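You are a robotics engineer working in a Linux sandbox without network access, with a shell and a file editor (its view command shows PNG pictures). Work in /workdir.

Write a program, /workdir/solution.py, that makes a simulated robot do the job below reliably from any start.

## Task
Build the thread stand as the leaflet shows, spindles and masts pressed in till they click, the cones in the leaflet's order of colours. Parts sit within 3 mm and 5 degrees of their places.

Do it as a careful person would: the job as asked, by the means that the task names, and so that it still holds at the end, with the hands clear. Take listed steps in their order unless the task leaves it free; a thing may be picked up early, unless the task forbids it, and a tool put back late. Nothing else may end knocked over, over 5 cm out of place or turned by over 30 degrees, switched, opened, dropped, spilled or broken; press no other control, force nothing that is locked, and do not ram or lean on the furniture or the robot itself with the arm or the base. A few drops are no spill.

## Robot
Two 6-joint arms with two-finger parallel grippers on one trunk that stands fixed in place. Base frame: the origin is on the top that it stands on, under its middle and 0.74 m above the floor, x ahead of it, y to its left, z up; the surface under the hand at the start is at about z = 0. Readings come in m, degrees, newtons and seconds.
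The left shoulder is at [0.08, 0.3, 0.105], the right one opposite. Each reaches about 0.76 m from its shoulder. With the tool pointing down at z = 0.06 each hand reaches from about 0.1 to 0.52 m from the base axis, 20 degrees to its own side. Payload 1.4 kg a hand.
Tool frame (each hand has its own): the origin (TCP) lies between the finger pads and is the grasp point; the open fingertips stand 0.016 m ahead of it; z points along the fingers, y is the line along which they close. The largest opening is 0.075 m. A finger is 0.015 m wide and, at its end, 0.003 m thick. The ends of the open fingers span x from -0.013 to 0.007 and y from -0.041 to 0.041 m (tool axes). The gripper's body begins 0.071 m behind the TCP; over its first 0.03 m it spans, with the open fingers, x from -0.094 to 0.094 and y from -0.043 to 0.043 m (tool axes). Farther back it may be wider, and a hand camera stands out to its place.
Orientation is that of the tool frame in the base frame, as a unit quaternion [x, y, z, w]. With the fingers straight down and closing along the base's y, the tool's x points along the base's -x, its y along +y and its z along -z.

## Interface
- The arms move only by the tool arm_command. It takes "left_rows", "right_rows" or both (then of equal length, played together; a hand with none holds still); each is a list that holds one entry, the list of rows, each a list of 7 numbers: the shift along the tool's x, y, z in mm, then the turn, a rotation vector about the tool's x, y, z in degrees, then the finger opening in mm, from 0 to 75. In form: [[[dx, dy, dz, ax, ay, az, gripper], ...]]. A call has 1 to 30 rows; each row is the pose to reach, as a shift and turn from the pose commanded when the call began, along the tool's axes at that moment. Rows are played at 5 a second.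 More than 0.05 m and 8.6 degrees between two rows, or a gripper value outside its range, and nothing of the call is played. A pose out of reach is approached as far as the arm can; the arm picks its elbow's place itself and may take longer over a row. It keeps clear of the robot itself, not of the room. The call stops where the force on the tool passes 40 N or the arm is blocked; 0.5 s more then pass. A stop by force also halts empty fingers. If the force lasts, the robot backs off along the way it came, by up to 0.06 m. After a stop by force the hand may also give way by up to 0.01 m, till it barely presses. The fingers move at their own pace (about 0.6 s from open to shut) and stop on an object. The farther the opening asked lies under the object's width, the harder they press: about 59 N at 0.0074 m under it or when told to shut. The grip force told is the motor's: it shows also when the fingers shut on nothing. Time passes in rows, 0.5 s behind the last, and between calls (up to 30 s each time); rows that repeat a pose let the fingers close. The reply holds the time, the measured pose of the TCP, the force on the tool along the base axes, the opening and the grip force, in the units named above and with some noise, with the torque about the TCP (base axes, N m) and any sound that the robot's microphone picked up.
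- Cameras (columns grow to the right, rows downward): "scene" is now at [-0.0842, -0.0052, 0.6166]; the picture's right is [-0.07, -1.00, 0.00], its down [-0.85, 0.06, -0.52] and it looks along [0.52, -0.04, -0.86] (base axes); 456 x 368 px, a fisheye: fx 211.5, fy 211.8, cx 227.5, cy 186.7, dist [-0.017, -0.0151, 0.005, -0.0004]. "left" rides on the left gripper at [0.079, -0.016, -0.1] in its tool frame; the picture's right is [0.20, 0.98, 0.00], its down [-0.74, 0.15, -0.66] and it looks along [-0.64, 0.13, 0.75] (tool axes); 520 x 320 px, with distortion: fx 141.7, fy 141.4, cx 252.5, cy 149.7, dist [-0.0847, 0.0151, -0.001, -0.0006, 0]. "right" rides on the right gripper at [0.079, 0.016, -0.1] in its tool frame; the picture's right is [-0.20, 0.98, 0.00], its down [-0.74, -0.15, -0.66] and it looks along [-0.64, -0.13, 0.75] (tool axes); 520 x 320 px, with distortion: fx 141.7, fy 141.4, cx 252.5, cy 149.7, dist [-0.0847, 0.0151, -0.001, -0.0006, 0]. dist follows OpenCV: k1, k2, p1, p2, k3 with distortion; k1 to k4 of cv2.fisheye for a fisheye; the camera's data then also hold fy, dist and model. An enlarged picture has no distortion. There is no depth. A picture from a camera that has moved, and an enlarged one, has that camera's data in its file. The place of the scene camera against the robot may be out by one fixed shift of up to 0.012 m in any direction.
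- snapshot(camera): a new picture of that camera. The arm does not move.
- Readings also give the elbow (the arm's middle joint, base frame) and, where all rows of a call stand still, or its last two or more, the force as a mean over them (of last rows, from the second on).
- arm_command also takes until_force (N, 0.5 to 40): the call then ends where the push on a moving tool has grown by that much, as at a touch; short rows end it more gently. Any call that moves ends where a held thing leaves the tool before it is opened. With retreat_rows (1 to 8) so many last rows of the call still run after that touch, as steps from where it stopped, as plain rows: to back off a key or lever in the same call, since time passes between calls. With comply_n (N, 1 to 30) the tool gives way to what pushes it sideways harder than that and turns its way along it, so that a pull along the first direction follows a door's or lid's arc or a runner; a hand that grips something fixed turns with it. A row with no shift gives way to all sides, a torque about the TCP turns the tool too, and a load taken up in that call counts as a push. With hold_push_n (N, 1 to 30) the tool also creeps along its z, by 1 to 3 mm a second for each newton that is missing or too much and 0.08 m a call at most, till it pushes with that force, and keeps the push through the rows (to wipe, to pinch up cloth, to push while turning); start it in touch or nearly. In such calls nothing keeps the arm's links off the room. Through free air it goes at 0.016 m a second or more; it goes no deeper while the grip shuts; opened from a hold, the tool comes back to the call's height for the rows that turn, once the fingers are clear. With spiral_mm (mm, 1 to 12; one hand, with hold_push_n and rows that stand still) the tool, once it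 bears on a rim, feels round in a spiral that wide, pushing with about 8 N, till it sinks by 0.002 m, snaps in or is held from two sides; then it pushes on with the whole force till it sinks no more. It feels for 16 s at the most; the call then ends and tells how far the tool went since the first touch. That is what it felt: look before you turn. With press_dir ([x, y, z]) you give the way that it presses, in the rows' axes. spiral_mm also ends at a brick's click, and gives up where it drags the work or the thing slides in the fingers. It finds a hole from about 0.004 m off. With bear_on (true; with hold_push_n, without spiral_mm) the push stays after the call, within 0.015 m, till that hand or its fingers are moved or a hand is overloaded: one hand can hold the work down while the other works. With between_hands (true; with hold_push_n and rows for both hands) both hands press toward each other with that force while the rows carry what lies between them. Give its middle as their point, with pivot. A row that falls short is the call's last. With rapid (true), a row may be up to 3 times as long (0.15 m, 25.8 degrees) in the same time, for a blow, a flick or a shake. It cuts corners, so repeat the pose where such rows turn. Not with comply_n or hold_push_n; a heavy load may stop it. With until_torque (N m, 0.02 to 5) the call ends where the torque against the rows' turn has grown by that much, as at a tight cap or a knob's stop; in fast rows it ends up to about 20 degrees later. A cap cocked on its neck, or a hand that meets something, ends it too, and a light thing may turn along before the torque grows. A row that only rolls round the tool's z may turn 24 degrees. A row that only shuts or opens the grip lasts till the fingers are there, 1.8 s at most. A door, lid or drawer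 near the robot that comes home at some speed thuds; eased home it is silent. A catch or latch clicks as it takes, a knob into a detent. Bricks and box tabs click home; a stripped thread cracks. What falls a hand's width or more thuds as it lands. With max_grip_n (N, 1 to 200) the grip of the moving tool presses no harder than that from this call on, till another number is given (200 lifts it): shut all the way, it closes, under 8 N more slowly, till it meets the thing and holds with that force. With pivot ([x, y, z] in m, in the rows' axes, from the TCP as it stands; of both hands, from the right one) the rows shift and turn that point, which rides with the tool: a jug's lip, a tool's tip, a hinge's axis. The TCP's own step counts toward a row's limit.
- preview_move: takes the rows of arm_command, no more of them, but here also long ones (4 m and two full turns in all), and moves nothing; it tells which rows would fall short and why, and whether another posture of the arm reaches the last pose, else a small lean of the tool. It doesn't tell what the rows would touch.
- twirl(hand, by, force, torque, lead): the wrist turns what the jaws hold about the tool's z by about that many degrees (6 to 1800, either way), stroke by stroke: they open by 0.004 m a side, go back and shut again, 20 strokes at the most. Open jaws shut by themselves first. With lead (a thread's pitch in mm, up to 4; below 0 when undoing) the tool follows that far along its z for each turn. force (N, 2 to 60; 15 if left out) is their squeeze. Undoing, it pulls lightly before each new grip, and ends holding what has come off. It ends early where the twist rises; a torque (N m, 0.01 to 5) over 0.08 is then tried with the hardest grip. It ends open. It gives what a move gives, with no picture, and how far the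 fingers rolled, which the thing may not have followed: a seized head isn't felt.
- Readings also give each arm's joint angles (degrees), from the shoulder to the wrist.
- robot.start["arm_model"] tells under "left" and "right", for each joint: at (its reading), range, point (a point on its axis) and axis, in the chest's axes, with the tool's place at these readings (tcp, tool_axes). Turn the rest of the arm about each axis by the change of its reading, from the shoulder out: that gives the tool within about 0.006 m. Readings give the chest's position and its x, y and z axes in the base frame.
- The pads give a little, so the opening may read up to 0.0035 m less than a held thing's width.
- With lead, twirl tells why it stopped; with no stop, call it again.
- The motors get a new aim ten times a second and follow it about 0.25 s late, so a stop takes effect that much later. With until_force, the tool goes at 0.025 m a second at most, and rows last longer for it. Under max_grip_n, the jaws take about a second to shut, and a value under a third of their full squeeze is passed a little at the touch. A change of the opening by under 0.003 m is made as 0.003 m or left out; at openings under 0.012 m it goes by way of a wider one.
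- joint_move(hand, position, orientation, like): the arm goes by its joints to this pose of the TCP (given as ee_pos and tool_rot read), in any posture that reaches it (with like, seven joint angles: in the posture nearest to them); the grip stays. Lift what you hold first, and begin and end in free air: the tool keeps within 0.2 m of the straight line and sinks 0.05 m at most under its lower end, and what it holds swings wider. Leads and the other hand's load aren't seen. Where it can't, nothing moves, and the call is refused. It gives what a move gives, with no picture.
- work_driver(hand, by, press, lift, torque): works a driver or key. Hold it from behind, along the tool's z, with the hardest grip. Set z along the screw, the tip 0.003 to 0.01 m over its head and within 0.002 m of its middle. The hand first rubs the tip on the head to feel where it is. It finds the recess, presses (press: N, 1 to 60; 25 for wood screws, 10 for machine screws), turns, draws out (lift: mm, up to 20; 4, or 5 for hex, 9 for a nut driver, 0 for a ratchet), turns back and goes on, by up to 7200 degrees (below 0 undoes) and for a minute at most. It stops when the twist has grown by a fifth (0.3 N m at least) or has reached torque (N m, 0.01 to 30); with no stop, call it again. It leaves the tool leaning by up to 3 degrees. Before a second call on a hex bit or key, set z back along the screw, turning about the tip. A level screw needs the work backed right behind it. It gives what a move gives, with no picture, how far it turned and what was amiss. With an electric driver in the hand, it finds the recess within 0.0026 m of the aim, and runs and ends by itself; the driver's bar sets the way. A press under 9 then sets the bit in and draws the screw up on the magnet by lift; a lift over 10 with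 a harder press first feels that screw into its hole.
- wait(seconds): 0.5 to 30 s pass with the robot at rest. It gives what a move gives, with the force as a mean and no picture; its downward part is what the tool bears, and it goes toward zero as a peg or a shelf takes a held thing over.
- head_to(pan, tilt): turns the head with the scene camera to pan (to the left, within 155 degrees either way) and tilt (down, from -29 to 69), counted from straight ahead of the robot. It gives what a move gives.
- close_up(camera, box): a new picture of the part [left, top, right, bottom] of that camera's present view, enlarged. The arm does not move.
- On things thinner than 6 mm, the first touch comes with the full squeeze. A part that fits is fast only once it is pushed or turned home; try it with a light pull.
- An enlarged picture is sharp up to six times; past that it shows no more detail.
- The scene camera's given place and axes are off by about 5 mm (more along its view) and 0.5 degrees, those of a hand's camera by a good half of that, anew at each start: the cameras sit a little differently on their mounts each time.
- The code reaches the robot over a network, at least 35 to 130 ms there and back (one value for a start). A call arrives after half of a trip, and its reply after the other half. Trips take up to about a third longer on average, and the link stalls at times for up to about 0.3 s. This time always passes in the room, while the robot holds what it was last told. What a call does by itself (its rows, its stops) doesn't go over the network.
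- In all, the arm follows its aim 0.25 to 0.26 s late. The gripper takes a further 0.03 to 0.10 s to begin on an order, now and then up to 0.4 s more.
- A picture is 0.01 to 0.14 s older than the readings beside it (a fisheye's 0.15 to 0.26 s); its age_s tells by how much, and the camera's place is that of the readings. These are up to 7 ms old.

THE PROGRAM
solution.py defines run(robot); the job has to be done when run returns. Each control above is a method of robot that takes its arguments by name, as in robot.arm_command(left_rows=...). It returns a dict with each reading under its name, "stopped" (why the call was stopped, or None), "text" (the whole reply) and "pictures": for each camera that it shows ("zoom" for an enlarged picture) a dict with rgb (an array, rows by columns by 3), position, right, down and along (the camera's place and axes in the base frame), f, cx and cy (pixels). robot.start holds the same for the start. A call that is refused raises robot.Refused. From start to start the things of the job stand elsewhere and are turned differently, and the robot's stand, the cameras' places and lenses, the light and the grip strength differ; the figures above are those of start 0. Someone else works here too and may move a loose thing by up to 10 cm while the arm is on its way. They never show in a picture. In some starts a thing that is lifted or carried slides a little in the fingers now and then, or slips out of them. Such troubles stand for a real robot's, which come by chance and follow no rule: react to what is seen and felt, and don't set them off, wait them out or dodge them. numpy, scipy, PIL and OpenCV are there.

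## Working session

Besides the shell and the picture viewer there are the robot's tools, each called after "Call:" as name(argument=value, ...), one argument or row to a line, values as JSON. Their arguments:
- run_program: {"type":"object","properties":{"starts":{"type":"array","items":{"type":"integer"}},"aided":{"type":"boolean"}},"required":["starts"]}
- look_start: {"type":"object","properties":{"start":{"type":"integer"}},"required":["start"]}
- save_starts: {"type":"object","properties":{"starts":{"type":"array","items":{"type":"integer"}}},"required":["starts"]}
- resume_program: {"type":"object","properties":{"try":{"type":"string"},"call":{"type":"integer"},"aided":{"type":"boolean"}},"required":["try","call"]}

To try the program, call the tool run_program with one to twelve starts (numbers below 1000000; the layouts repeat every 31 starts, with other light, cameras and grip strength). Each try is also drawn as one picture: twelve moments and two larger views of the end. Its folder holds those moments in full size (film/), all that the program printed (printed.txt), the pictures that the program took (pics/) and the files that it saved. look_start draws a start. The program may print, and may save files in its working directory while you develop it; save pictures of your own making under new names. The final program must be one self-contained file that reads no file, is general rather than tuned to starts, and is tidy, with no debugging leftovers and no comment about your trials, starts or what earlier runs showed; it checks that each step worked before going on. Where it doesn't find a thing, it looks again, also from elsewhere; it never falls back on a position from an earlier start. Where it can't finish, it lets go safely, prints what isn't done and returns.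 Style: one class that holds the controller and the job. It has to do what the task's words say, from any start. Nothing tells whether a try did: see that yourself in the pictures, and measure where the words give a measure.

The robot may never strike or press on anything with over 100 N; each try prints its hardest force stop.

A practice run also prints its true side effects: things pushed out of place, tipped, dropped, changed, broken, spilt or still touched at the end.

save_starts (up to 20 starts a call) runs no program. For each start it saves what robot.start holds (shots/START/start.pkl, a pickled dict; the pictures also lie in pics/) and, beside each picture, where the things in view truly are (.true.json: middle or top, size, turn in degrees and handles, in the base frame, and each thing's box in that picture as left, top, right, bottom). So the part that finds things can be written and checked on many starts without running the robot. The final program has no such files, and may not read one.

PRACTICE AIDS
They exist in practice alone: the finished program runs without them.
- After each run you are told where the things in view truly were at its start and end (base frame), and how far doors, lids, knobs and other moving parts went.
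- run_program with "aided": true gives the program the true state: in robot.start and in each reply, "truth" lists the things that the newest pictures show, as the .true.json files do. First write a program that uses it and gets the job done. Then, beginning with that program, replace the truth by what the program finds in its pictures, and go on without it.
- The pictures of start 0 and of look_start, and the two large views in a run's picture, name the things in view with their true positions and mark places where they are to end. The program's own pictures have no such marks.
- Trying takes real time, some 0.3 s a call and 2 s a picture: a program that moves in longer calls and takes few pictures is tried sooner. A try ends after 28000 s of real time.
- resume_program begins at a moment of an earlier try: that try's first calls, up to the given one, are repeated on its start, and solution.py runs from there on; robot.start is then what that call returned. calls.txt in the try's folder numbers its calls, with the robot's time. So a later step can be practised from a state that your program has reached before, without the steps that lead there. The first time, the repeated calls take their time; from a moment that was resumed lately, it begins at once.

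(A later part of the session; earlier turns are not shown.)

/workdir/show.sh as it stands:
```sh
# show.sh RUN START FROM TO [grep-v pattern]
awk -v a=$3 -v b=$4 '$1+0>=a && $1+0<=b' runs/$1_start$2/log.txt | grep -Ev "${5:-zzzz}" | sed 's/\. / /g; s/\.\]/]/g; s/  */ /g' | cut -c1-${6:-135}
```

View /workdir/view/m.png

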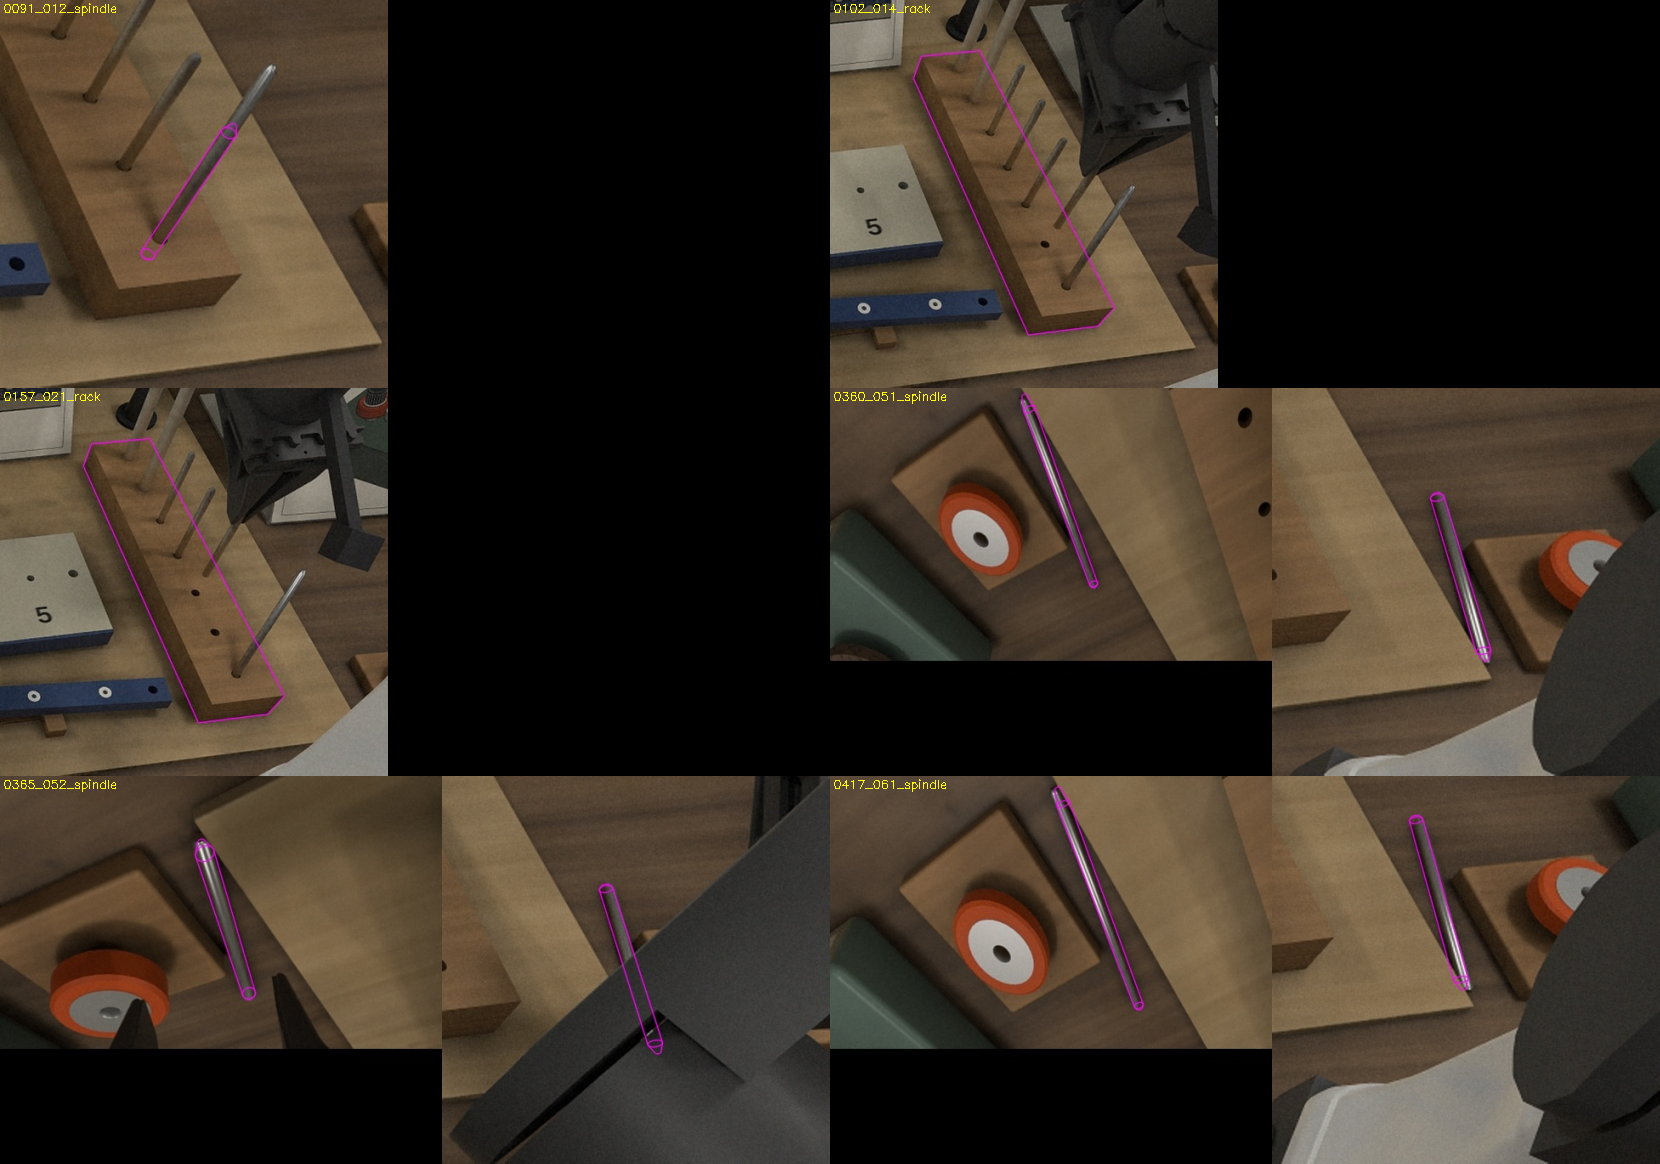

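```bash
cd /workdir && cat src/60_plan.py
```

```text
# ---------------------------------------------------------------- planning

GRIP_HEIGHTS = {'spindle': (0.066, 0.082, 0.05), 'mast': (0.115, 0.135, 0.08), 'holder': (0.024, 0.032, 0.04),
                'cone': (0.06, 0.07, 0.05, 0.036, 0.022)}
FRICTION = np.array([0.2, 0.5, 0.5, 0.35, 0.4, 0.4])
JERK = np.array([0.12, 0.25, 0.35, 0.12, 0.08, 0.08])
SHOULDER = np.eye(6)[1]
WEIGHT = {'spindle': 0.2, 'mast': 1.0, 'holder': 0.15, 'cone': 0.85, 'bar': 1.1}
STIFFNESS = np.array([80.0, 80.0, 80.0, 10.0, 10.0, 10.0])
ALLOWANCE = {'ground': 0.008, 'robot': -0.019}
NEVER = 60.0


@lru_cache(maxsize=None)
def hand_points(hand, millimetres):
    solids = hand_solids(hand, millimetres / 1000)
    return np.vstack([s.surface(0.007 if k in (0, 3) else 0.014) for k, s in enumerate(solids)])


def clearances(P, obstacles, enough=0.03):
    """For each set of points in P, its least distance from the obstacles."""
    x, y, z = across = np.ascontiguousarray(P.reshape(-1, 3).T)
    gaps, lowest, highest = np.full(len(x), enough), across.min(1), across.max(1)
    boxes = np.array([thing.box for thing in obstacles]) + [[-enough], [enough]]
    for k in np.flatnonzero(((boxes[:, 0] < highest) & (boxes[:, 1] > lowest)).all(1)):
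        (x0, y0, z0), (x1, y1, z1) = boxes[k]
        near = np.flatnonzero((x > x0) & (x < x1) & (y > y0) & (y < y1) & (z > z0) & (z < z1))
        if len(near):
            distances = obstacles[k].distance(across[:, near].T)
            if obstacles[k].kind == 'ground':
                distances = np.minimum(distances, 3 * distances)
            gaps[near] = np.minimum(gaps[near], distances + ALLOWANCE.get(obstacles[k].kind, 0))
    return gaps.reshape(P.shape[:2]).min(1)


def room_along(hand, joints, points, obstacles):
    """The room that the arm and the points on its tool have at each of these postures."""
    T, bends, axes = arm_chain(hand, joints)
    P = points @ T[:, :3, :3].transpose(0, 2, 1) + T[:, None, :3, 3]
    wrist = bends[:, 4:5] + axes[:, 4:5] * [[0], [0.065]]
    bones = np.concatenate([np.linspace(bends[:, 2], bends[:, 3], 6, axis=1), wrist], axis=1)
    upper, Q = (bends[:, 2] - bends[:, 1]) / UPPER_ARM, P - bends[:, None, 1]
    along = (Q @ upper[..., None])[..., 0]
    aside = np.sqrt(np.maximum(np.einsum('ijk,ijk->ij', Q, Q) - along ** 2, 0))
    own = corner_distance(aside - 0.068, abs(along - UPPER_ARM / 2) - UPPER_ARM / 2 - 0.034).min(1) - 0.006
    return np.min([clearances(P, obstacles, 0.04), clearances(bones, obstacles, 0.09) - 0.045, own], axis=0)


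class Grip:
    """A way to hold a part: the tool's pose in the part's frame, the width between the pads, and its cost."""

    def __init__(self, T, width, cost=0.0):
        self.T, self.width, self.cost = T, width, cost
        self.camera_below = T[2, 0] < 0.05

    def eased(self):
        """A holder rights itself, so a hand that leans far may let it go on the edge of its flange."""
        toward = unit(self.T[:3, 2] * [1, 1, 0])
        tip = np.clip(angle_between(self.T[:3, 2], -UP) - 35, 0, 30)
        return Grip(pose(0.02 * toward, turn(cross(UP, toward), tip)) @ pose(-0.02 * toward) @ self.T, self.width)


def grip_depths(kind, lean):
    """How far ahead of the TCP the part's axis may pass. A tapered part bears on the fingers' ends, and a lying
    rod is pinched by their very corners."""
    if kind == 'holder':
        return [0.01]
    if kind == 'cone':
        return [0, 0.007] if abs(lean) > 45 else [0.007]
    if abs(lean) > 45:
        ahead = np.sign(lean) * tool_axes(0, lean)[0]
        return [0.016 + (max(-0.010 * ahead[0], 0.005 * ahead[0]) - 0.0028) / ahead[2]]
    return [0, 0.01] if abs(lean) > 25 else [0]


@lru_cache(maxsize=None)
def grips(kind):
    part, found = Thing(kind, np.eye(4)), []
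    if kind == 'bar':
        for roll, width in ((0, 0.022), (90, 0.012), (270, 0.012)):
            for lean, depth, along in product(range(-40, 41, 5), (0.005, 0.010), 0.029 * np.arange(-3, 4)):
                T = pose(part.middle + [0, along, 0], turn([0, 1, 0], roll) @ tool_axes(90, lean)) @ pose([0, 0, -depth])
                found.append(Grip(T, width, (lean / 30) ** 2 + 50 * depth + 35 * abs(along) + (3 if roll else 0)))
    else:
        leans = [*range(-130, -60, 10), *range(-60, 70, 5), *range(70, 141, 10)]
        for (rank, height), lean in product(enumerate(GRIP_HEIGHTS[kind]), leans):
            depths = grip_depths(kind, lean) if rank < 2 or abs(lean) > 45 else []
            for depth in depths:
                T = pose([0, 0, height], tool_axes(0, lean)) @ pose([0 if kind in RODS else 0.002, 0, -depth])
                solid = next(s for s in part.solids if s.z1 > height - 0.006)
                width = 2 * np.interp(height - 0.006, [solid.z0, solid.z1], [solid.r0, solid.r1])
                awkward = min(((abs(lean) - 10) / 20) ** 2, 1 + abs(lean) / 50)
                found.append(Grip(T, width, awkward + 0.5 * rank + 60 * (depth - depths[0]) + (lean < 0)))
    body = np.vstack([s.surface(0.01) for hand in SIDE for s in hand_solids(hand, 0)[6:]])
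    return sorted((g for g in found if part.distance(apply(g.T, body)).min() > 0.008), key=lambda g: g.cost)


def pushing(hand, q, point, force):
    """The joint command under which the soft arm, standing at q, pushes `point` of its tool down."""
    T, points, axes = arm_chain(hand, q)
    lever = (T[..., :3, :3] @ point + T[..., :3, 3])[..., None, :] - points
    return q - np.degrees((axes[..., 0] * lever[..., 1] - axes[..., 1] * lever[..., 0]) * force / STIFFNESS)


def bearing(arm, q):
    """The joint command under which the arm stays at q with what it holds."""
    return pushing(arm.hand, q, arm.held.centre, -WEIGHT[arm.held.kind]) if arm.held else q


def posture_costs(arm, T, push=None):
    """How awkward the arm is at each of these tool poses; `push` is a point of the tool that has to press."""
    q = joints_for(arm.hand, T) - np.degrees(arm.x[:6])
    margin = joint_margin(q)
    if push is not None:
        margin = np.minimum(margin, joint_margin(pushing(arm.hand, q, push, 25)))
    costs = np.maximum(0, (9 - margin) / 4) ** 2 + (q[..., 4] / 50) ** 2 + (q[..., 5] / 70) ** 2
    return np.where(margin < 2.5, NEVER, costs)


# A pose T of the tool at its work, with the straight way `free` by which the open hand comes or leaves, the
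# straight way `carry` by which it brings or lifts the part, and the slot that it serves.
Way = namedtuple('Way', 'cost T free carry opening slot')
Plan = namedtuple('Plan', 'cost arm part grip take put targets')


def sight_costs(arm, T, foot, eye, screens):
    """Aiming needs the part's foot in plain view of both cameras, and them to look across each other."""
    P, place, lens = hand_points(arm.hand, 20) - foot, apply(T[0], foot), (T @ arm.mount)[:, :3, 3]
    aside = np.sqrt(((P * P).sum(1) - (unit(eye - place) @ T[:, :3, :3] @ P.T) ** 2).min(1))
    across = abs(wrap(heading(place - eye) - heading(place - lens), 180))
    past = clearances(np.linspace(place, lens, 16, axis=1), screens) if screens else 1
    _, down, ahead = apply(inverse(arm.mount), foot)
    faults = np.broadcast_arrays((0.025 - aside) / 0.02, (65 - across) / 40, 1.2 - past / 0.01, 8 * (abs(down) / ahead - 0.9))
    return [3, 1.5, 4, 24] @ np.clip(faults, 0, 1)


def crowding_cost(room):
    return max(0, (0.013 - room) / 0.004) ** 2 + max(0, -room / 0.001)


def best_way(arm, part, grip, carry, obstacles, bound=NEVER, eye=None, press=False):
    """The cheapest way to have the part, where it is, in this grip. `eye` is to see the part's foot."""
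    foot, lying = inverse(grip.T)[:3, 3], part.kind != 'bar' and part.lean > 45
    spins = np.arange(0, 360, 180 if part.kind == 'bar' else 10)
    if lying:
        spins = heading(-part.T[2, :3]) - heading(grip.T[:3, 2]) + np.array([0, -8, 8])
    T = part.T @ pose(np.zeros(3), about(2, np.radians(spins))) @ grip.T
    costs = np.where(T[:, 2, 2] < 0.2, posture_costs(arm, T, foot if press else None), NEVER)
    T, costs = T[costs < bound], costs[costs < bound]
    if len(T) == 0:
        return None
    frees = np.array([-0.075 * T[:, :3, 2], np.tile(0.07 * UP, (len(T), 1))])
    costs = np.maximum(costs, posture_costs(arm, shifted(T, carry)))
    costs = np.maximum(costs, posture_costs(arm, shifted(T, frees))) + [[0], [0.2]] + lying * (T[:, 2, 1] / 0.2) ** 2
    costs[1, abs(T[:, 2, 1]) > 0.3] = NEVER
    for S in arm.shunned:
        costs += 3 * ((np.linalg.norm(T[:, :3, 3] - S[:3, 3], axis=1) < 0.025) & ((T * S)[:, :3, :3].sum((1, 2)) > 2.93))
    if eye is not None and part.kind != 'bar':
        costs += sight_costs(arm, shifted(T, 0.7 * carry), foot, eye, [t for t in obstacles if press and t.kind == 'cone'])

    @lru_cache(maxsize=None)
    def room(k, opening, way=None):
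        steps = [0 * carry] if way is None else [*np.outer((0.15, 0.3, 0.5, 0.75, 1), frees[way, k]),
                                                 *np.outer((0.3, 0.65, 1), carry)]
        joints = joints_for(arm.hand, shifted(T[k], np.array(steps)))
        return room_along(arm.hand, joints, hand_points(arm.hand, round(opening * 1000)), obstacles).min()

    best = None
    for way, k in zip(*np.unravel_index(np.argsort(costs, axis=None), costs.shape)):
        for extra, spare in ((0, 0.024), (0.4, 0.015), (1.5, 0.009)):
            cost, opening = costs[way, k] + extra, min(grip.width + spare, 0.075)
            if cost >= bound or room(k, opening) < -0.015:
                break
            if cost + crowding_cost(room(k, opening)) < bound:
                cost += crowding_cost(min(room(k, opening), room(k, opening, way)))
                if cost < bound:
                    best, bound = Way(cost, T[k], frees[way, k], carry, opening, None), cost
    return best


def raised(hand, T, height):
    """Joints for the tool this much higher, leaning outward as far as it must to reach."""
    outward = unit(cross(T[:3, 3] - arm_foot(hand), UP))
    leans = Rot.from_rotvec(np.outer(np.radians(np.arange(0, 61, 5)), outward)).as_matrix()
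    q = joints_for(hand, pose(T[:3, 3] + height * UP, leans @ T[:3, :3]))
    return np.clip(q[np.argmax(np.minimum(joint_margin(q), 6))], JOINT_LOW + 2, JOINT_HIGH - 2)


def through(hand, postures):
    """Postures in short steps from the first through the others."""
    path = [postures[0]]
    for a, b in zip(postures, postures[1:]):
        distance, angle = gap(tool_pose(hand, a), tool_pose(hand, b))
        count = int(max(distance / 0.025, angle / 6, abs(b - a).max() / 5)) + 1
        path += list(np.linspace(a, b, count + 1)[1:])


def route(hand, start, goal, points, obstacles):
    """Postures from one tool pose to another that keep clear of the obstacles, or as clear as can be."""
    a, b = (joints_for(hand, T) for T in (start, goal))
    heights = (0, 0.03, 0.07, 0.12, 0.18)
    vias = [[raised(hand, T, h) for T, h in ((start, i), (goal, j)) if h]
            for i, j in sorted(product(heights, heights), key=sum)]

    def detours():
        """Ways by a further posture, the lowest first: what slips from high up is hard to find again."""
        random, found = np.random.default_rng(0), []
        for ends in 5 * vias:
            middle = (a + b) / 2 + random.normal(size=6) * [25, 12, 12, 12, 18, 25]
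            found.append(ends[:1] + [raised(hand, tool_pose(hand, middle), random.uniform(0, 0.12))] + ends[1:])
        yield from sorted(found, key=lambda via: tool_pose(hand, np.array(via))[:, 2, 3].max())

    best = (np.inf, None)
    for via in chain(vias, detours()):
        path = through(hand, [a, *via, b])
        room, gone = room_along(hand, path, points, obstacles), np.arange(len(path))
        wanted = np.minimum(0.028, np.minimum(room[0] + 0.004 * gone, room[-1] + 0.004 * gone[::-1]))
        lack = (wanted - room).max()
        if lack < best[0]:
            best = (lack, path)
        if lack < 0.003:
            break
    return best[1]
```

```bash
cd /workdir && sh show.sh 022 155 965 1075 "insp|hover|  reg|resync|track" 200 | head -60; sh show.sh 022 158 500 700 "insp|hover|  reg|resync|track|glimpse" 200 | grep -E "===|PRINT|TEXT|found" | head -30
```

```text
 965 fingers 11.6
 966 glide [284.2 -97.7 65.8] err [-0.3 -0.5 -0.5 -0.6 -0.5 -1.2] F [-0.4 0.3 -3 ] w 11.6
 966 PRINT FORCED DROP bar p[284 -98 65] hd 27 tilt 8
 967 PRINT trying again: the held thing left the tool (forced)
 968 fingers 20.6
 971 travel right p[ 8 -667 289] hd -98 tilt 33 err [2.2 1.4 3.1] 0.1s
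 974 found bar navy [300.7 -66.7 17.6] lean 1 match 0.45 seen 0.82 TE [13.8 0.8 0.6] 90
 975 === bar navy -> a free place 14s cost 53.4 right [301 -67 18] lean 1 grip 0/16 | take 43.2 p[301 -96 28] hd -169 tilt 1 open 46 | put 8.6 p[ 248 -137 34] hd 0 tilt 0
 977 travel right p[301 -96 103] hd -169 tilt 1 err [-0.8 -1.3 1.3] 0.1s
 980 fit bar d [-7.2 -1.9 10.2] [0.4 6.8 0.2] m 0.38 s 0.93 dr [-1.4 -0.1 0.8] nv 2 c [294.2 -68.7 27.7] lean 7.4 TE [ 7.4 -1.2 10.7] 90
 980 fit bar d [-7.5 -1.8 10.2] [ 0.9 13.4 0.7] m 0.43 s 0.93 dr [-0.3 0.9 0.7] nv 2 c [294.6 -68.5 27.7] lean 13.9 TE [ 7.7 -1.1 10.7] 90
 980 fit bar d [-0.4 0.3 0.7] [-0.2 2.6 -0.1] m 0.45 s 0.93 dr [-0.1 0.1 1.5] nv 2 c [294.4 -68.2 28.2] lean 16.5 TE [ 7.6 -0.8 11.2] 90
 980 fit bar d [-3.3 0.2 4.7] [-0.3 -1.4 -0.2] m 0.42 s 0.93 dr [-1.6 -0.1 -0.1] nv 2 c [291 -68 32.8] lean 74.9 TE [ 4.2 -0.6 15.8] 90
 981 travel right p[295 -13 104] hd 116 tilt 34 err [-1.2 -1.1 2.4] 0.0s
 984 fit bar d [ 0.3 -0.7 -1.4] [ 1.3 -1.1 0.8] m 0.46 s 0.50 dr [0 0 0] nv 2 c [294.5 -69 28.3] lean 15.5 TE [ 7.7 -1.6 11.3] 90
 984 fit bar d [-0.3 0.5 0.2] [-0.1 -1.9 -0.1] m 0.45 s 0.50 dr [0 0 0] nv 2 c [294.1 -68.5 28.3] lean 76.6 TE [ 7.3 -1 11.3] 90
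 985 glide [294.5 -13.7 86.8] err [-0.7 -0.8 -2 ] F [1.7 1.7 1.8] w 36.5
 986 glide [294.5 -13.7 44.8] err [-0.7 1.5 6.7] F [ 0 -1.6 6.3] w 36.3
 987 glide [294.5 -13.7 34.3] err [-1.2 2.1 16.4] F [ 1.4 -2 11.9] w 36.2
 995 settle 8 [ 0.9 -2.2 -15.7]
 996 fingers 0.0
 996 PRINT trying again: the fingers did not close on the bar
 997 fingers 36.6
1000 travel right p[ 8 -667 289] hd -98 tilt 33 err [1.6 1 1.6] 0.1s
1003 found bar navy [258.8 -63.3 23.7] lean 93 match 0.82 seen 0.92 TE [-5 5.1 6.7] 34
1004 === bar navy -> the guide bar 6s cost 12.0 right [259 -63 24] lean 93 grip 90/6 | take 3.1 p[262 -93 34] hd 60 tilt 6 open 36 | put 4.4 p[361 -78 170] hd -5 tilt 90
1005 travel right p[ 290 -208 230] hd -3 tilt 25 err [ 0.2 -1.2 1.9] 0.1s
1007 travel right p[ 370 -159 270] hd 24 tilt 35 err [-0.5 1.6 0.3] 0.0s
1009 travel right p[371 -79 230] hd 10 tilt 40 err [-0.2 -0 -0.5] 0.0s
1011 travel right p[ 420 -209 230] hd 34 tilt 25 err [0.6 2 1.4] 0.0s
1013 travel right p[ 370 -409 250] hd 9 tilt 30 err [ 0.8 -0.3 -0.9] 0.0s
1015 travel right p[ 8 -667 289] hd -98 tilt 33 err [-0.4 0.5 2.5] 0.1s
1017 travel right p[258 -99 109] hd 60 tilt 6 err [-0.7 -1 0.9] 0.1s
1020 fit bar d [-0.2 -6.1 1.2] [ 0.6 -0.2 0.2] m 0.66 s 0.92 dr [-1.8 -0.1 -0.2] nv 2 c [258.7 -69.4 24.9] lean 93.6 TE [-5.2 -1 7.9] 34
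1020 fit bar d [-0 -5.7 1 ] [ 0.5 -0.1 0.2] m 0.66 s 0.91 dr [-1.8 -0.7 -0.1] nv 2 c [258.8 -69 24.8] lean 93.5 TE [-5 -0.6 7.8] 34
1020 fit bar d [-0 -0.2 0.1] [ 0.1 -0 0.1] m 0.66 s 0.92 dr [-1.8 -0.7 0.2] nv 2 c [258.8 -69.2 24.8] lean 93.5 TE [-5 -0.8 7.8] 34
1020 fit bar d [ 4.7 1.3 -3.9] [-0.2 1.3 -0.1] m 0.65 s 0.91 dr [-1.1 -0.3 -0.3] nv 2 c [263.5 -68.1 21 ] lean 2.3 TE [-0.4 0.3 4 ] 34
1021 travel right p[255 -28 86] hd 93 tilt 35 err [-1.8 -1.4 0.3] 0.0s
1024 fit bar d [ 1.9 0.3 -1 ] [0.1 0.1 0.1] m 0.57 s 0.42 dr [0 0 0] nv 2 c [264.3 -68.1 19.7] lean 2.2 TE [0.5 0.3 2.7] 34
1024 fit bar d [-0.8 0.1 -3.6] [0.5 0 0.4] m 0.79 s 0.43 dr [0 0 0] nv 2 c [263.5 -68 16.2] lean 87.7 TE [-0.3 0.4 -0.8] 34
1025 travel right p[252 2 101] hd 85 tilt 11 err [ 0.5 -0.8 1.9] 0.0s
1028 fit bar d [-0.5 -0.3 0.4] [-0 -0.1 -0.1] m 0.81 s 0.50 dr [0 0 0] nv 2 c [263 -68.2 16.6] lean 87.6 TE [-0.8 0.2 -0.4] 34
1028 fit bar d [-0.7 -0.2 0.8] [ 0.1 -0.1 -0.1] m 0.79 s 0.50 dr [0 0 0] nv 2 c [262.8 -68.2 17 ] lean 87.6 TE [-1 0.2 -0 ] 34
1028 fit bar d [0 0 0] [0 0 0] m 0.81 s 0.50 dr [0 0 0] nv 2 c [262.8 -68.2 17 ] lean 87.6 TE [-1 0.2 -0 ] 34
1028 fit bar d [ 0.7 -0.2 3.6] [-0.2 -0.1 -0.1] m 0.44 s 0.55 dr [-0 -0 -0] nv 2 c [263.7 -68.4 20.2] lean 2.5 TE [-0.2 -0 3.2] 34
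1029 glide [251.7 5.6 82.7] err [-0.5 -0.4 2.2] F [-0.2 -0.1 1.2] w 35.9
1030 glide [252.5 14.1 38.5] err [-0.5 -1 1.8] F [ 0.1 -0.2 1.3] w 35.9
1031 glide [252.7 16.3 27.5] err [-1 -0.5 2 ] F [-0.1 0.7 0.9] w 35.9
1031 settle 0 [ 1 0.5 -2 ]
1032 fingers 23.8
1032 PRINT trying again: the fingers did not close on the bar
1033 fingers 35.8
1036 travel right p[ 8 -667 289] hd -98 tilt 33 err [1.8 3.7 2.2] 0.1s
1039 found bar navy [257.1 -69.2 13.2] lean 1 match 0.63 seen 0.97 TE [-0.7 -0.8 1.2] 0
1040 === bar navy -> a free place 7s cost 11.2 left [257 -69 13] lean 1 grip 10/16 | take 1.1 p[253 -39 24] hd -83 tilt 9 open 46 | put 8.5 p[249 -78 34] hd -90 tilt 10
1042 travel left p[252 -27 98] hd -83 tilt 9 err [1.3 2.1 1 ] 0.2s
1045 fit bar d [ 0.7 0.2 -1.4] [-0.6 -0.7 -0.3] m 0.76 s 0.92 dr [-0 -0 0] nv 2 c [257.8 -68.9 11.8] lean 0.6 TE [-0.1 -0.5 -0.2] 0
1045 fit bar d [-0.3 -0.6 3.5] [1.6 8.4 1.7] m 0.50 s 0.93 dr [-0.6 -0.1 0.6] nv 2 c [257.3 -69.4 14.4] lean 97.6 TE [-0.5 -1 2.4] 0
1046 glide [252.8 -29.8 77.4] err [-0.7 0.8 0.5] F [-0.1 0.3 0.9] w 45.6
1047 glide [253.7 -36.8 32.9] err [-1.8 0.1 0.3] F [ 1.2 -1.8 0.2] w 45.6
 506 found cone yellow [291.8 234.2 25.8] lean 95 match 0.61 seen 1.00 TE [-1.5 0.6 1.8] 95
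 507 === cone white -> cone 4 4s cost 3.1 left [485 222 54] lean 0 grip 50/58 | take 0.1 p[483 222 65] hd -20 tilt 50 open 61 | put 1.0 p[ 375 -167 93] hd -80 tilt 50
 541 === cone green -> cone 5 4s cost 2.7 right [350 184 53] lean 1 grip 40/64 | take 0.0 p[346 179 70] hd 50 tilt 41 open 61 | put 0.9 p[ 371 -231 99] hd 50 tilt 40
 574 === cone yellow -> cone 2 4s cost 6.3 left [292 234 26] lean 95 grip 55/72 | take 2.1 p[286 259 30] hd -76 tilt 40 open 59 | put 1.2 p[376 -46 107] hd -90 tilt 55
 607 === cone blue -> a free place 37s cost 13.4 left [126 127 19] lean 95 grip 60/65 | take 3.1 p[108 127 23] hd 1 tilt 35 open 52 | put 6.7 p[160 54 65] hd -130 tilt 60
 614 TEXT ["left hand out of reach, approached as far as the arm can: row 4 (row 4: the arm would meet the robot's body; short by 0.007 m and 0.0 degrees)"] w 0.0511 0.0608
 614 PRINT trying again: the left arm stopped: out of reach
 622 === cone blue -> a free place 49s cost 15.2 left [123 127 23] lean 91 grip 50/38 | take 3.3 p[133 127 22] hd 1 tilt 41 open 55 | put 7.5 p[296 148 44] hd -110 tilt 50
 629 TEXT ["left hand out of reach, approached as far as the arm can: row 4 (row 4: the arm would meet the robot's body; short by 0.006 m and 0.0 degrees)"] w 0.0551 0.0608
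 629 PRINT trying again: the left arm stopped: out of reach
 637 === cone blue -> a free place 52s cost 16.2 right [122 127 23] lean 91 grip 55/76 | take 3.5 p[ 94 127 27] hd 1 tilt 36 open 59 | put 8.8 p[159 47 76] hd 130 tilt 55
 646 TEXT ["right hand out of reach, approached as far as the arm can: row 3 (row 3: the arm would meet the robot's body; short by 0.006 m and 0.0 degrees)"] w 0.0551 0.058
 646 PRINT trying again: the right arm stopped: out of reach
 654 === cone blue -> a free place 55s cost 17.9 left [122 126 23] lean 91 grip 90/58 | take 1.9 p[112 126 30] hd 0 tilt 1 open 52 | put 12.8 p[377 278 25] hd 90 tilt 5
 677 TEXT ["left hand out of reach, approached as far as the arm can: row 3 (row 3: the arm would meet the robot's body; short by 0.004 m and 0.0 degrees)"] w 0.0511 0.058
 677 PRINT trying again: the left arm stopped: out of reach
 685 === cone blue -> a free place 47s cost 18.5 left [124 127 23] lean 103 grip 100/61 | take 1.4 p[109 127 27] hd 1 tilt 3 open 52 | put 12.7 p[283 150 31] hd 180 tilt 5
```

```bash
cd /workdir && sh show.sh 022 158 607 790 "insp|hover|  reg|resync|track|glimpse|press|AIM|dip" 170 | head -90; grep -l "out of reach" runs/02[0-2]*/log.txt runs/01[89]*/log.txt | while read f; do echo $f $(grep -c "TEXT.*out of reach" $f); done
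```

```text
 607 === cone blue -> a free place 37s cost 13.4 left [126 127 19] lean 95 grip 60/65 | take 3.1 p[108 127 23] hd 1 tilt 35 open 52 | put 6.7 p[160 54 65] hd -130 tilt 60
 609 travel left p[108 127 93] hd 1 tilt 35 err [0.8 1.2 0 ] 0.1s
 612 fit cone d [-1.6 -0.2 0.7] [ 0.3 1.2 -0.2] m 0.61 s 0.58 dr [-0.4 0.1 0.9] nv 2 c [124.5 127.3 20.7] lean 93.3 TE [-3.3 -0 1.7] 95
 612 fit cone d [-3.2 -0.1 1.6] [2.1 3.4 0.2] m 0.65 s 0.58 dr [-0.6 -0.1 0.1] nv 2 c [122.9 127.2 23.4] lean 91.1 TE [-5 -0.1 4.4] 95
 612 fit cone d [-0.3 -0.2 0.2] [ 0.5 -0.3 -0.1] m 0.64 s 0.58 dr [-0.1 0.1 -0 ] nv 2 c [122.6 127.1 23.4] lean 91.4 TE [-5.2 -0.2 4.4] 95
 613 glide [104.7 126.6 80.5] err [-0.9 0.7 0.2] F [-1.6 -0.7 -0.1] w 51.1
 614 TEXT ["left hand out of reach, approached as far as the arm can: row 4 (row 4: the arm would meet the robot's body; short by 0.007 m and 0.0 degrees)"] w 0.0511 0.06
 614 PRINT trying again: the left arm stopped: out of reach
 615 fingers 51.1
 619 travel left p[ 8 667 289] hd 98 tilt 33 err [ 1.1 -1.1 -0.1] 0.1s
 622 === cone blue -> a free place 49s cost 15.2 left [123 127 23] lean 91 grip 50/38 | take 3.3 p[133 127 22] hd 1 tilt 41 open 55 | put 7.5 p[296 148 44] hd -110 tilt 5
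 624 travel left p[133 127 92] hd 1 tilt 41 err [ 0.7 0.4 -1.1] 0.1s
 627 fit cone d [-0.3 -0 -0.3] [ 0 0.1 -0.1] m 0.59 s 0.59 dr [-0 -0.1 0.1] nv 2 c [122.3 127.2 23.1] lean 91.3 TE [-5.6 -0.1 4.1] 95
 627 fit cone d [-0.2 0.2 -0.2] [ 0.7 -0.2 0.1] m 0.59 s 0.59 dr [ 0.1 -0.1 0 ] nv 2 c [122.3 127.3 23 ] lean 91.6 TE [-5.5 -0 4 ] 95
 627 fit cone d [-0.1 -0.3 0.1] [-0.5 0.1 -0.1] m 0.59 s 0.59 dr [-0 -0 0.1] nv 2 c [122.3 127.1 23.1] lean 91.5 TE [-5.6 -0.2 4.1] 95
 628 glide [132.3 127.4 74.6] err [ 0.4 0.6 -0.3] F [-0.5 -0.4 1.2] w 55.1
 629 TEXT ["left hand out of reach, approached as far as the arm can: row 4 (row 4: the arm would meet the robot's body; short by 0.006 m and 0.0 degrees)"] w 0.0551 0.06
 629 PRINT trying again: the left arm stopped: out of reach
 630 fingers 55.1
 634 travel left p[ 8 667 289] hd 98 tilt 33 err [ 0.3 -0.5 1.1] 0.1s
 637 === cone blue -> a free place 52s cost 16.2 right [122 127 23] lean 91 grip 55/76 | take 3.5 p[ 94 127 27] hd 1 tilt 36 open 59 | put 8.8 p[159 47 76] hd 130 tilt 55
 640 travel right p[ 94 127 97] hd 1 tilt 36 err [1 0.4 1.6] 0.2s
 643 fit cone d [ 0.1 -1.4 0.1] [ 0.1 -0 -0.8] m 0.69 s 0.50 dr [ 0 -0 -0] nv 2 c [122.3 126.5 23.2] lean 91.4 TE [-5.5 -0.8 4.2] 95
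 643 fit cone d [-0.5 -1.3 0.1] [ 1.7 0.1 -0.7] m 0.67 s 0.50 dr [ 0.3 -0.1 0.1] nv 2 c [121.8 126.6 23.3] lean 91.3 TE [-6 -0.8 4.3] 95
 643 fit cone d [ 0.3 -0 -0.1] [ 0.4 0.3 -0 ] m 0.67 s 0.50 dr [-0 -0 -0.1] nv 2 c [122.1 126.6 23.5] lean 91.0 TE [-5.7 -0.8 4.5] 95
 644 glide [ 94.1 126.3 79.6] err [0.2 0.3 1.1] F [0.1 0.4 1.4] w 58.0
 645 glide [ 94.1 126.3 37.6] err [-0.2 0.5 1.9] F [1 0.8 0.7] w 58.0
 646 TEXT ["right hand out of reach, approached as far as the arm can: row 3 (row 3: the arm would meet the robot's body; short by 0.006 m and 0.0 degrees)"] w 0.0551 0.0
 646 PRINT trying again: the right arm stopped: out of reach
 647 fingers 58.0
 651 travel right p[ 8 -667 289] hd -98 tilt 33 err [1.5 0.8 0 ] 0.1s
 654 === cone blue -> a free place 55s cost 17.9 left [122 126 23] lean 91 grip 90/58 | take 1.9 p[112 126 30] hd 0 tilt 1 open 52 | put 12.8 p[377 278 25] hd 90 tilt 5
 657 travel left p[296 -10 230] hd -28 tilt 25 err [1.7 0 0.2] 0.1s
 659 travel left p[376 -61 270] hd -49 tilt 45 err [-2.8 -1.1 -2 ] 0.0s
 661 travel left p[ 375 -141 230] hd -33 tilt 49 err [3 2.8 2 ] 0.0s
 663 travel left p[426 -11 230] hd -54 tilt 39 err [-0 -1.8 -4.8] 0.0s
 665 travel left p[377 189 250] hd -48 tilt 30 err [ 0.7 -1.1 -0.5] 0.0s
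 668 travel left p[ 8 667 289] hd 98 tilt 33 err [ 0.4 -0.8 0.6] 0.1s
 670 travel left p[110 126 105] hd 0 tilt 1 err [ 1.2 0.2 -0.1] 0.1s
 672 fit cone d [ 1.1 1 -0.2] [-0 -1.5 1.6] m 0.56 s 0.50 dr [ 0.3 0.5 -3.6] nv 2 c [123.5 126.1 21.8] lean 92.9 TE [-4.4 -1.2 2.8] 95
 672 fit cone d [0.3 1.6 9.4] [ -0.3 -11.7 1 ] m 0.77 s 0.50 dr [ 0 -0.9 0.2] nv 2 c [123.8 127.2 23 ] lean 103.0 TE [-4 -0.1 4 ] 95
 672 fit cone d [-0.3 0.2 0.1] [ 0.5 -0.2 0.3] m 0.77 s 0.50 dr [ 0.4 -0.9 0.2] nv 2 c [123.5 127.2 22.9] lean 103.2 TE [-4.3 -0.1 3.9] 95
 673 travel left p[109 127 102] hd 1 tilt 3 err [ 0.7 0.2 -1 ] 0.0s
 675 fit cone d [0 0 0] [0 0 0] m 0.77 s 0.50 dr [0 0 0] nv 2 c [123.6 127.2 22.9] lean 103.2 TE [-4.3 -0.1 3.9] 95
 675 fit cone d [0 0 0] [0 0 0] m 0.77 s 0.50 dr [0 0 0] nv 2 c [123.6 127.2 22.9] lean 103.2 TE [-4.3 -0.1 3.9] 95
 675 fit cone d [0 0 0] [0 0 0] m 0.77 s 0.50 dr [0 0 0] nv 2 c [123.6 127.2 22.9] lean 103.2 TE [-4.3 -0.1 3.9] 95
 676 glide [109.9 126.8 83.3] err [-0.1 0.2 -0.6] F [-0.1 -1.1 1 ] w 51.1
 677 TEXT ["left hand out of reach, approached as far as the arm can: row 3 (row 3: the arm would meet the robot's body; short by 0.004 m and 0.0 degrees)"] w 0.0511 0.05
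 677 PRINT trying again: the left arm stopped: out of reach
 678 fingers 51.1
 682 travel left p[ 8 667 289] hd 98 tilt 33 err [ 1.4 -0.8 -0.3] 0.1s
 685 === cone blue -> a free place 47s cost 18.5 left [124 127 23] lean 103 grip 100/61 | take 1.4 p[109 127 27] hd 1 tilt 3 open 52 | put 12.7 p[283 150 31] hd 180 tilt 
 687 travel left p[105 127 102] hd 1 tilt 3 err [ 1.3 -0 0.9] 0.1s
 690 fit cone d [ 1 -2.3 -1.8] [ 0.3 0.5 -2.1] m 0.59 s 0.73 dr [-0.3 1 -0.3] nv 2 c [124.5 126.6 21.6] lean 102.7 TE [-3.4 -0.7 2.6] 95
 690 fit cone d [ 0.2 -2.3 -4 ] [-6 2.9 -3.2] m 0.58 s 0.73 dr [0.3 1.1 1 ] nv 2 c [123.2 126.5 21.3] lean 100.2 TE [-4.6 -0.8 2.3] 95
 690 fit cone d [1.8 0 0 ] [0 1.1 0.2] m 0.60 s 0.72 dr [-0.9 1.2 0.1] nv 2 c [124.9 126.3 22.3] lean 99.1 TE [-2.9 -1 3.3] 95
 691 travel left p[106 128 94] hd -10 tilt 45 err [-0.2 -0.5 0.2] 0.0s
 694 fit cone d [ 1.3 -0.5 -5.5] [1 4 0.8] m 0.67 s 0.60 dr [ 2.3 1.9 -0.8] nv 2 c [125.3 126.4 19.9] lean 95.1 TE [-2.6 -0.9 0.9] 95
 694 fit cone d [ 1 -0.5 -6.1] [2.2 6.3 1 ] m 0.68 s 0.61 dr [0 1.6 0.2] nv 2 c [124.8 126.3 21.2] lean 92.8 TE [-3.1 -1 2.2] 95
 694 fit cone d [-0.1 -0 0.4] [0.3 0.6 0.1] m 0.69 s 0.60 dr [-0.5 1.8 -0.2] nv 2 c [124.7 126.2 22.1] lean 92.2 TE [-3.2 -1.1 3.1] 95
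 695 travel left p[106 128 103] hd 1 tilt 2 err [-2.2 -0.7 0.1] 0.0s
 698 fit cone d [ 1.7 -0.6 -1.1] [0.3 0.9 0.5] m 0.60 s 0.81 dr [ 1.8 1.6 -0.3] nv 2 c [125.8 126.7 21.5] lean 91.3 TE [-2 -0.6 2.5] 95
 698 fit cone d [ 1.6 -1 -2 ] [4.2 2.4 0.6] m 0.61 s 0.81 dr [1.4 1.9 0.3] nv 2 c [125.8 126.3 21.9] lean 89.9 TE [-2.1 -1 2.9] 95
 698 fit cone d [-0.2 -0 -0.4] [-1.6 1 0.2] m 0.61 s 0.82 dr [1.5 2 0.1] nv 2 c [125.6 126.1 22.4] lean 88.8 TE [-2.3 -1.1 3.4] 95
 699 glide [110.2 127.4 86.1] err [-1.1 0.1 -0.9] F [-1.7 0.5 0.9] w 51.1
 700 glide [112 127.4 41.2] err [0.2 0 0.3] F [-1.1 -0.4 1.1] w 51.1
 701 glide [112.4 127.4 29.9] err [ 0.4 0.3 -1 ] F [-0.2 -0.3 0.9] w 51.1
 701 settle 0 [-0.4 -0.3 1 ]
 702 fingers 36.7
 703 glide [112.7 127.9 68.4] err [-0.1 1 -0.6] F [ 0 0.3 -1.5] w 36.7
 704 travel left p[318 375 63] hd 90 tilt 4 err [0.6 0.1 0.8] 0.0s
 706 fit cone d [0.5 3.2 1.2] [ 5.1 0.4 -1 ] m 0.53 s 0.57 dr [-2 -4.1 -2.9] nv 2 c [317.9 393.4 56.6] lean 99.8 TE [1.9 3.8 1.6] 101
 707 glide [317.6 375 28.3] err [ 0.1 -0.3 0.6] F [ 0.8 -1.2 0.1] w 36.7
 708 fingers 61.6
 709 glide [317.4 369 103.3] err [-1.2 1.7 -1.1] F [ 0.2 0.4 -2.2] w 61.6
 710 travel left p[ 8 667 289] hd 98 tilt 33 err [1.5 0.7 0.3] 0.1s
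 713 found cone blue [316.7 392.1 20.1] lean 94 match 0.74 seen 1.00 TE [-2.2 -1.4 1.1] 95
 714 === cone blue -> a free place 13s cost 8.7 left [317 392 20] lean 94 grip 55/62 | take 1.6 p[316 377 26] hd 87 tilt 39 open 61 | put 4.6 p[152 55 62] hd -50 tilt 55
 716 travel left p[313 330 85] hd 87 tilt 39 err [-0.6 0.6 0.6] 0.1s
 719 fit cone d [-0.8 -0.2 -0.5] [-0.4 -0.4 0.6] m 0.72 s 0.67 dr [ 0.8 -1.8 -1.9] nv 2 c [316.5 391.8 19.9] lean 93.4 TE [-2.4 -1.7 0.9] 95
 719 fit cone d [-0.9 -0.2 -0.5] [-0.3 0.6 0.9] m 0.72 s 0.68 dr [ 0.8 -2 -1.4] nv 2 c [316.5 391.8 19.9] lean 93.4 TE [-2.4 -1.7 0.9] 95
 719 fit cone d [-0.1 -0.2 0.1] [-0.3 -0.9 -0.2] m 0.72 s 0.67 dr [ 1.1 -1.7 -1.9] nv 2 c [316.3 391.7 20.1] lean 93.2 TE [-2.6 -1.9 1.1] 95
 720 glide [313.9 341.2 69.5] err [-0.5 -0.4 -0.4] F [ 0.2 -0.3 1.8] w 61.6
 721 glide [315.5 369.3 34.4] err [-0.8 -1.1 -1.1] F [-0.4 -0.5 1.2] w 61.6
 722 glide [315.9 376.4 25.6] err [-1.7 -0.9 -2.7] F [-2.2 -1.1 0 ] w 61.6
 723 settle 1 [1 0.7 2.6]
 724 fingers 37.8
 725 glide [315.6 375.5 65.1] err [-0.4 -0.1 -0.5] F [-1.5 1 -2.4] w 37.8
 726 travel left p[152 55 103] hd -50 tilt 55 err [0.5 0.9 1.9] 0.1s
 729 fit cone d [ 0.3 -0.6 1.5] [-0.6 -0.3 -0 ] m 0.55 s 0.52 dr [ 0.4 -1.3 -0.2] nv 2 c [155.4 51.3 91.2] lean 0.9 TE [-3.2 1.1 2.2] 1
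runs/020_start96/log.txt 2
runs/021_start130/log.txt 1
runs/021_start132/log.txt 1
runs/022_start158/log.txt 4
```

```bash
cd /workdir && cat x_prev.py; grep -h -B3 "TEXT.*out of reach" runs/020_start96/log.txt runs/021_start130/log.txt runs/021_start132/log.txt | cut -c1-190; cat src/10_kin.py | sed -n 85,160p
```

```text
def run(robot):
    job=JOB[0]=Job(Rob(robot)); out=[]
    for arm in job.arms:
        job.rise(arm,0.2); job.park(arm)
    rng=np.random.default_rng(int(1e4*abs(robot.start['left_ee_pos'][0])+1e5*abs(robot.start['left_force'][0])))
    for arm in job.arms:
        h=arm.hand
        job.travel(arm,arm_chain(h,np.array([-40.*SIDE[h],-10,80,70,0,0]))[0])
        q0=joints_for(h,arm.command); n=0
        while n<450:
            p=rng.uniform([0.03,-0.3,0.015],[0.22,0.3,0.03]); R=tool_axes(rng.uniform(-180,180),rng.uniform(-35,55))
            T=pose(p,R)
            Ts=[shifted(T,z*UP) for z in np.linspace(0.105,0,16)]
            if min(reach_margin(h,Ts[0]),reach_margin(h,T))<2: continue
            if apply(T,hand_points(h,60))[:,2].min()<-0.005: continue
            P=apply(T,hand_points(h,60)); fx=HEAD_POST+arm_links('left',PARKED)[:1]+arm_links('right',PARKED)[:1]
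            d=min(t.distance(P).min() for t in fx)
            if d<-0.01 or d>0.06 and rng.random()<0.8: continue
            qs=list(np.linspace(q0,joints_for(h,Ts[0]),15)[1:-1])+[joints_for(h,x) for x in Ts]
            steps=[inverse(arm.command)@arm_chain(h,x)[0] for x in qs]
            w=rng.choice([30,60])
            rows=[np.r_[1000*D[:3,3],np.degrees(rotvec(D[:3,:3])),w].tolist() for D in steps]
            try: r=robot.preview_move(**{h+'_rows':[rows]}); t=r['text']
            except robot.Refused as e: t='REF '+str(e)
            out.append((h,np.array(qs),w,t)); n+=1
        job.park(arm)
    pickle.dump(out,open('prev.pkl','wb'))
 678    fit cone d [ 0.2 -1.6 -0.1] [ 0.7 3. -0.6] m 0.70 s 0.65 dr [-0.1 0.4 -0. ] nv 2 c [114.2 131.1 22.1] lean 91.2 TE [-2.2 -1.1 3.1] 95
 678    fit cone d [-0.1 0.2 -0. ] [-0.4 0.1 0.2] m 0.70 s 0.65 dr [-0.3 0.4 0.3] nv 2 c [114.2 131.2 22.2] lean 91.1 TE [-2.3 -1. 3.2] 95
 679   glide [ 87.1 131. 80.2] err [-0.5 1.1 -0.2] F [-1.9 -0.5 1.6] w 50.1
 680    TEXT ["left hand out of reach, approached as far as the arm can: row 4 (row 4: the arm would meet the robot's body; short by 0.006 m and 0.0 degrees)"] w 0.0501 0.0634
--
 693    fit cone d [-1.2 -0.6 0.9] [-0.6 -1.2 -0.4] m 0.61 s 0.70 dr [-0.4 0.7 0.5] nv 2 c [112.8 131.2 22.2] lean 92.3 TE [-3.7 -1. 3.2] 95
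 693    fit cone d [ 0. 0.1 -0.2] [-0. 0.2 0.1] m 0.62 s 0.70 dr [-0.9 0.7 0.9] nv 2 c [112.8 131.2 22.2] lean 92.2 TE [-3.7 -1. 3.2] 95
 694   glide [ 93.9 132.4 79.2] err [0.2 1.4 1.3] F [-0.3 -1.3 0.9] w 47.0
 695    TEXT ["left hand out of reach, approached as far as the arm can: row 3 (row 3: the arm would meet the robot's body; short by 0.009 m and 0.0 degrees)"] w 0.047 0.0634
--
1255    press [-9.4 -0. -6.2] F [-1.9 -0.6 25.5] w 9.8
1256    press [-9.9 0.7 -6.7] F [-2. -2.6 30.6] w 9.8
1257    press [-10.5 0.9 -7.6] F [-3.5 0.3 32.7] w 9.8
1258    TEXT ["right hand out of reach, approached as far as the arm can: row 1 (row 1: the arm would meet the robot's body; short by 0.003 m and 1.0 degrees)"] w 0.0276 0.0098
--
 960    TEXT ['heard: snap'] w 0.0096 0.0255
 960    press [ -1.6 1.3 -11.1] F [ 2. -3.4 13.4] w 9.6
 961    press [ 1.4 -2.8 -4.7] F [ 3.7 -6.3 5. ] w 9.6
 962    TEXT ["left hand out of reach, approached as far as the arm can: row 1 (row 1: the arm can't take that pose from this posture; short by 0.0 m and 3.0 degrees)"] w 0.0345 0.0255
def difference(A, B):
    """What `nudged` needs to take pose B to pose A."""
    return np.r_[A[:3, 3] - B[:3, 3], rotvec(A[:3, :3] @ B[:3, :3].T)]


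def blend(A, B, t):
    R = A[:3, :3] @ from_rotvec(t * rotvec(A[:3, :3].T @ B[:3, :3]))
    return pose((1 - t) * A[:3, 3] + t * B[:3, 3], R)


def gap(A, B):
    """Distance (m) and angle (degrees) between two poses."""
    return (np.linalg.norm(A[:3, 3] - B[:3, 3]),
            np.degrees(np.linalg.norm(rotvec(A[:3, :3].T @ B[:3, :3]))))


def tool_axes(yaw, tilt):
    """Fingers lean `tilt` degrees from straight down toward the heading `yaw`; they close level."""
    return turn(UP, yaw) @ turn([0, 1, 0], -tilt) @ np.diag([-1.0, 1.0, -1.0])


# ---------------------------------------------------------------- arm geometry

UPPER_ARM, FOREARM, FOREARM_BEND = 0.264, float(np.hypot(0.245, 0.06)), float(np.arctan2(0.06, 0.245))
WRIST_LINK, WRIST_TO_TCP = 0.074, np.array([0.044, 0.0, 0.1663])
JOINT_LOW = np.array([-148.0, -88.0, 2.0, -88.0, -88.0, -118.0])
JOINT_HIGH = np.array([148.0, 118.0, 175.0, 88.0, 88.0, 118.0])


def arm_foot(hand):
    return np.array([0.06, 0.3 * SIDE[hand], 0.105])


def joints_for(hand, T):
    """Joint angles (degrees: base, shoulder, elbow, pitch, yaw, roll) for a tool pose, or for a stack of them.
    The elbow is stretched out where the pose is too far."""
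    R = T[..., :3, :3]
    x, y, z = np.moveaxis(T[..., :3, 3] - R @ WRIST_TO_TCP - arm_foot(hand), -1, 0)
    base = np.arctan2(y, x)
    L = about(2, -base) @ R
    yaw = np.arcsin(np.clip(L[..., 1, 2], -1, 1))
    pitch = np.arctan2(L[..., 0, 2], L[..., 2, 2]) % (2 * np.pi)
    c, s = np.cos(pitch), np.sin(pitch)
    roll = np.arctan2(s * L[..., 2, 1] - c * L[..., 0, 1], c * L[..., 0, 0] - s * L[..., 2, 0])
    r, z = np.hypot(x, y) - 0.02 - WRIST_LINK * s, z - WRIST_LINK * c
    bend = np.arccos(np.clip((r * r + z * z - UPPER_ARM ** 2 - FOREARM ** 2) / (2 * UPPER_ARM * FOREARM), -1, 1))
    shoulder = np.arctan2(r, z) - np.arctan2(FOREARM * np.sin(bend), UPPER_ARM + FOREARM * np.cos(bend))
    elbow = bend + FOREARM_BEND
    return np.degrees(np.stack([base, shoulder, elbow, pitch - shoulder - elbow, yaw, roll], -1))


def arm_chain(hand, q):
    """Tool pose, and a point on and the direction of each joint's axis; for one posture or a stack of them."""
    q = np.radians(np.moveaxis(q, -1, 0))
    R = about(2, q[0])
    p = arm_foot(hand) + R @ [0.02, 0, 0]
    points, axes = [arm_foot(hand) + 0 * p], [R[..., 2]]
    for angle, link in ((q[1], [0, 0, UPPER_ARM]), (q[2], [-0.06, 0, 0.245]), (q[3], [0, 0, WRIST_LINK])):
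        points.append(p)
        axes.append(R[..., 1])
        R = R @ about(1, angle)
        p = p + R @ link
    axes.append(-R[..., 0])
    R = R @ about(0, -q[4])
    axes.append(R[..., 2])
    R = R @ about(2, q[5])
    return pose(p + R @ WRIST_TO_TCP, R), np.stack(points + [p, p], -2), np.stack(axes, -2)


def tool_pose(hand, q):
    return arm_chain(hand, q)[0]


def joint_margin(q):
    """Degrees that the nearest joint has left; below 0 when out of reach."""
    return np.minimum(np.minimum(q - JOINT_LOW, JOINT_HIGH - q).min(-1), (q[..., 2] - 35) / 2)
```

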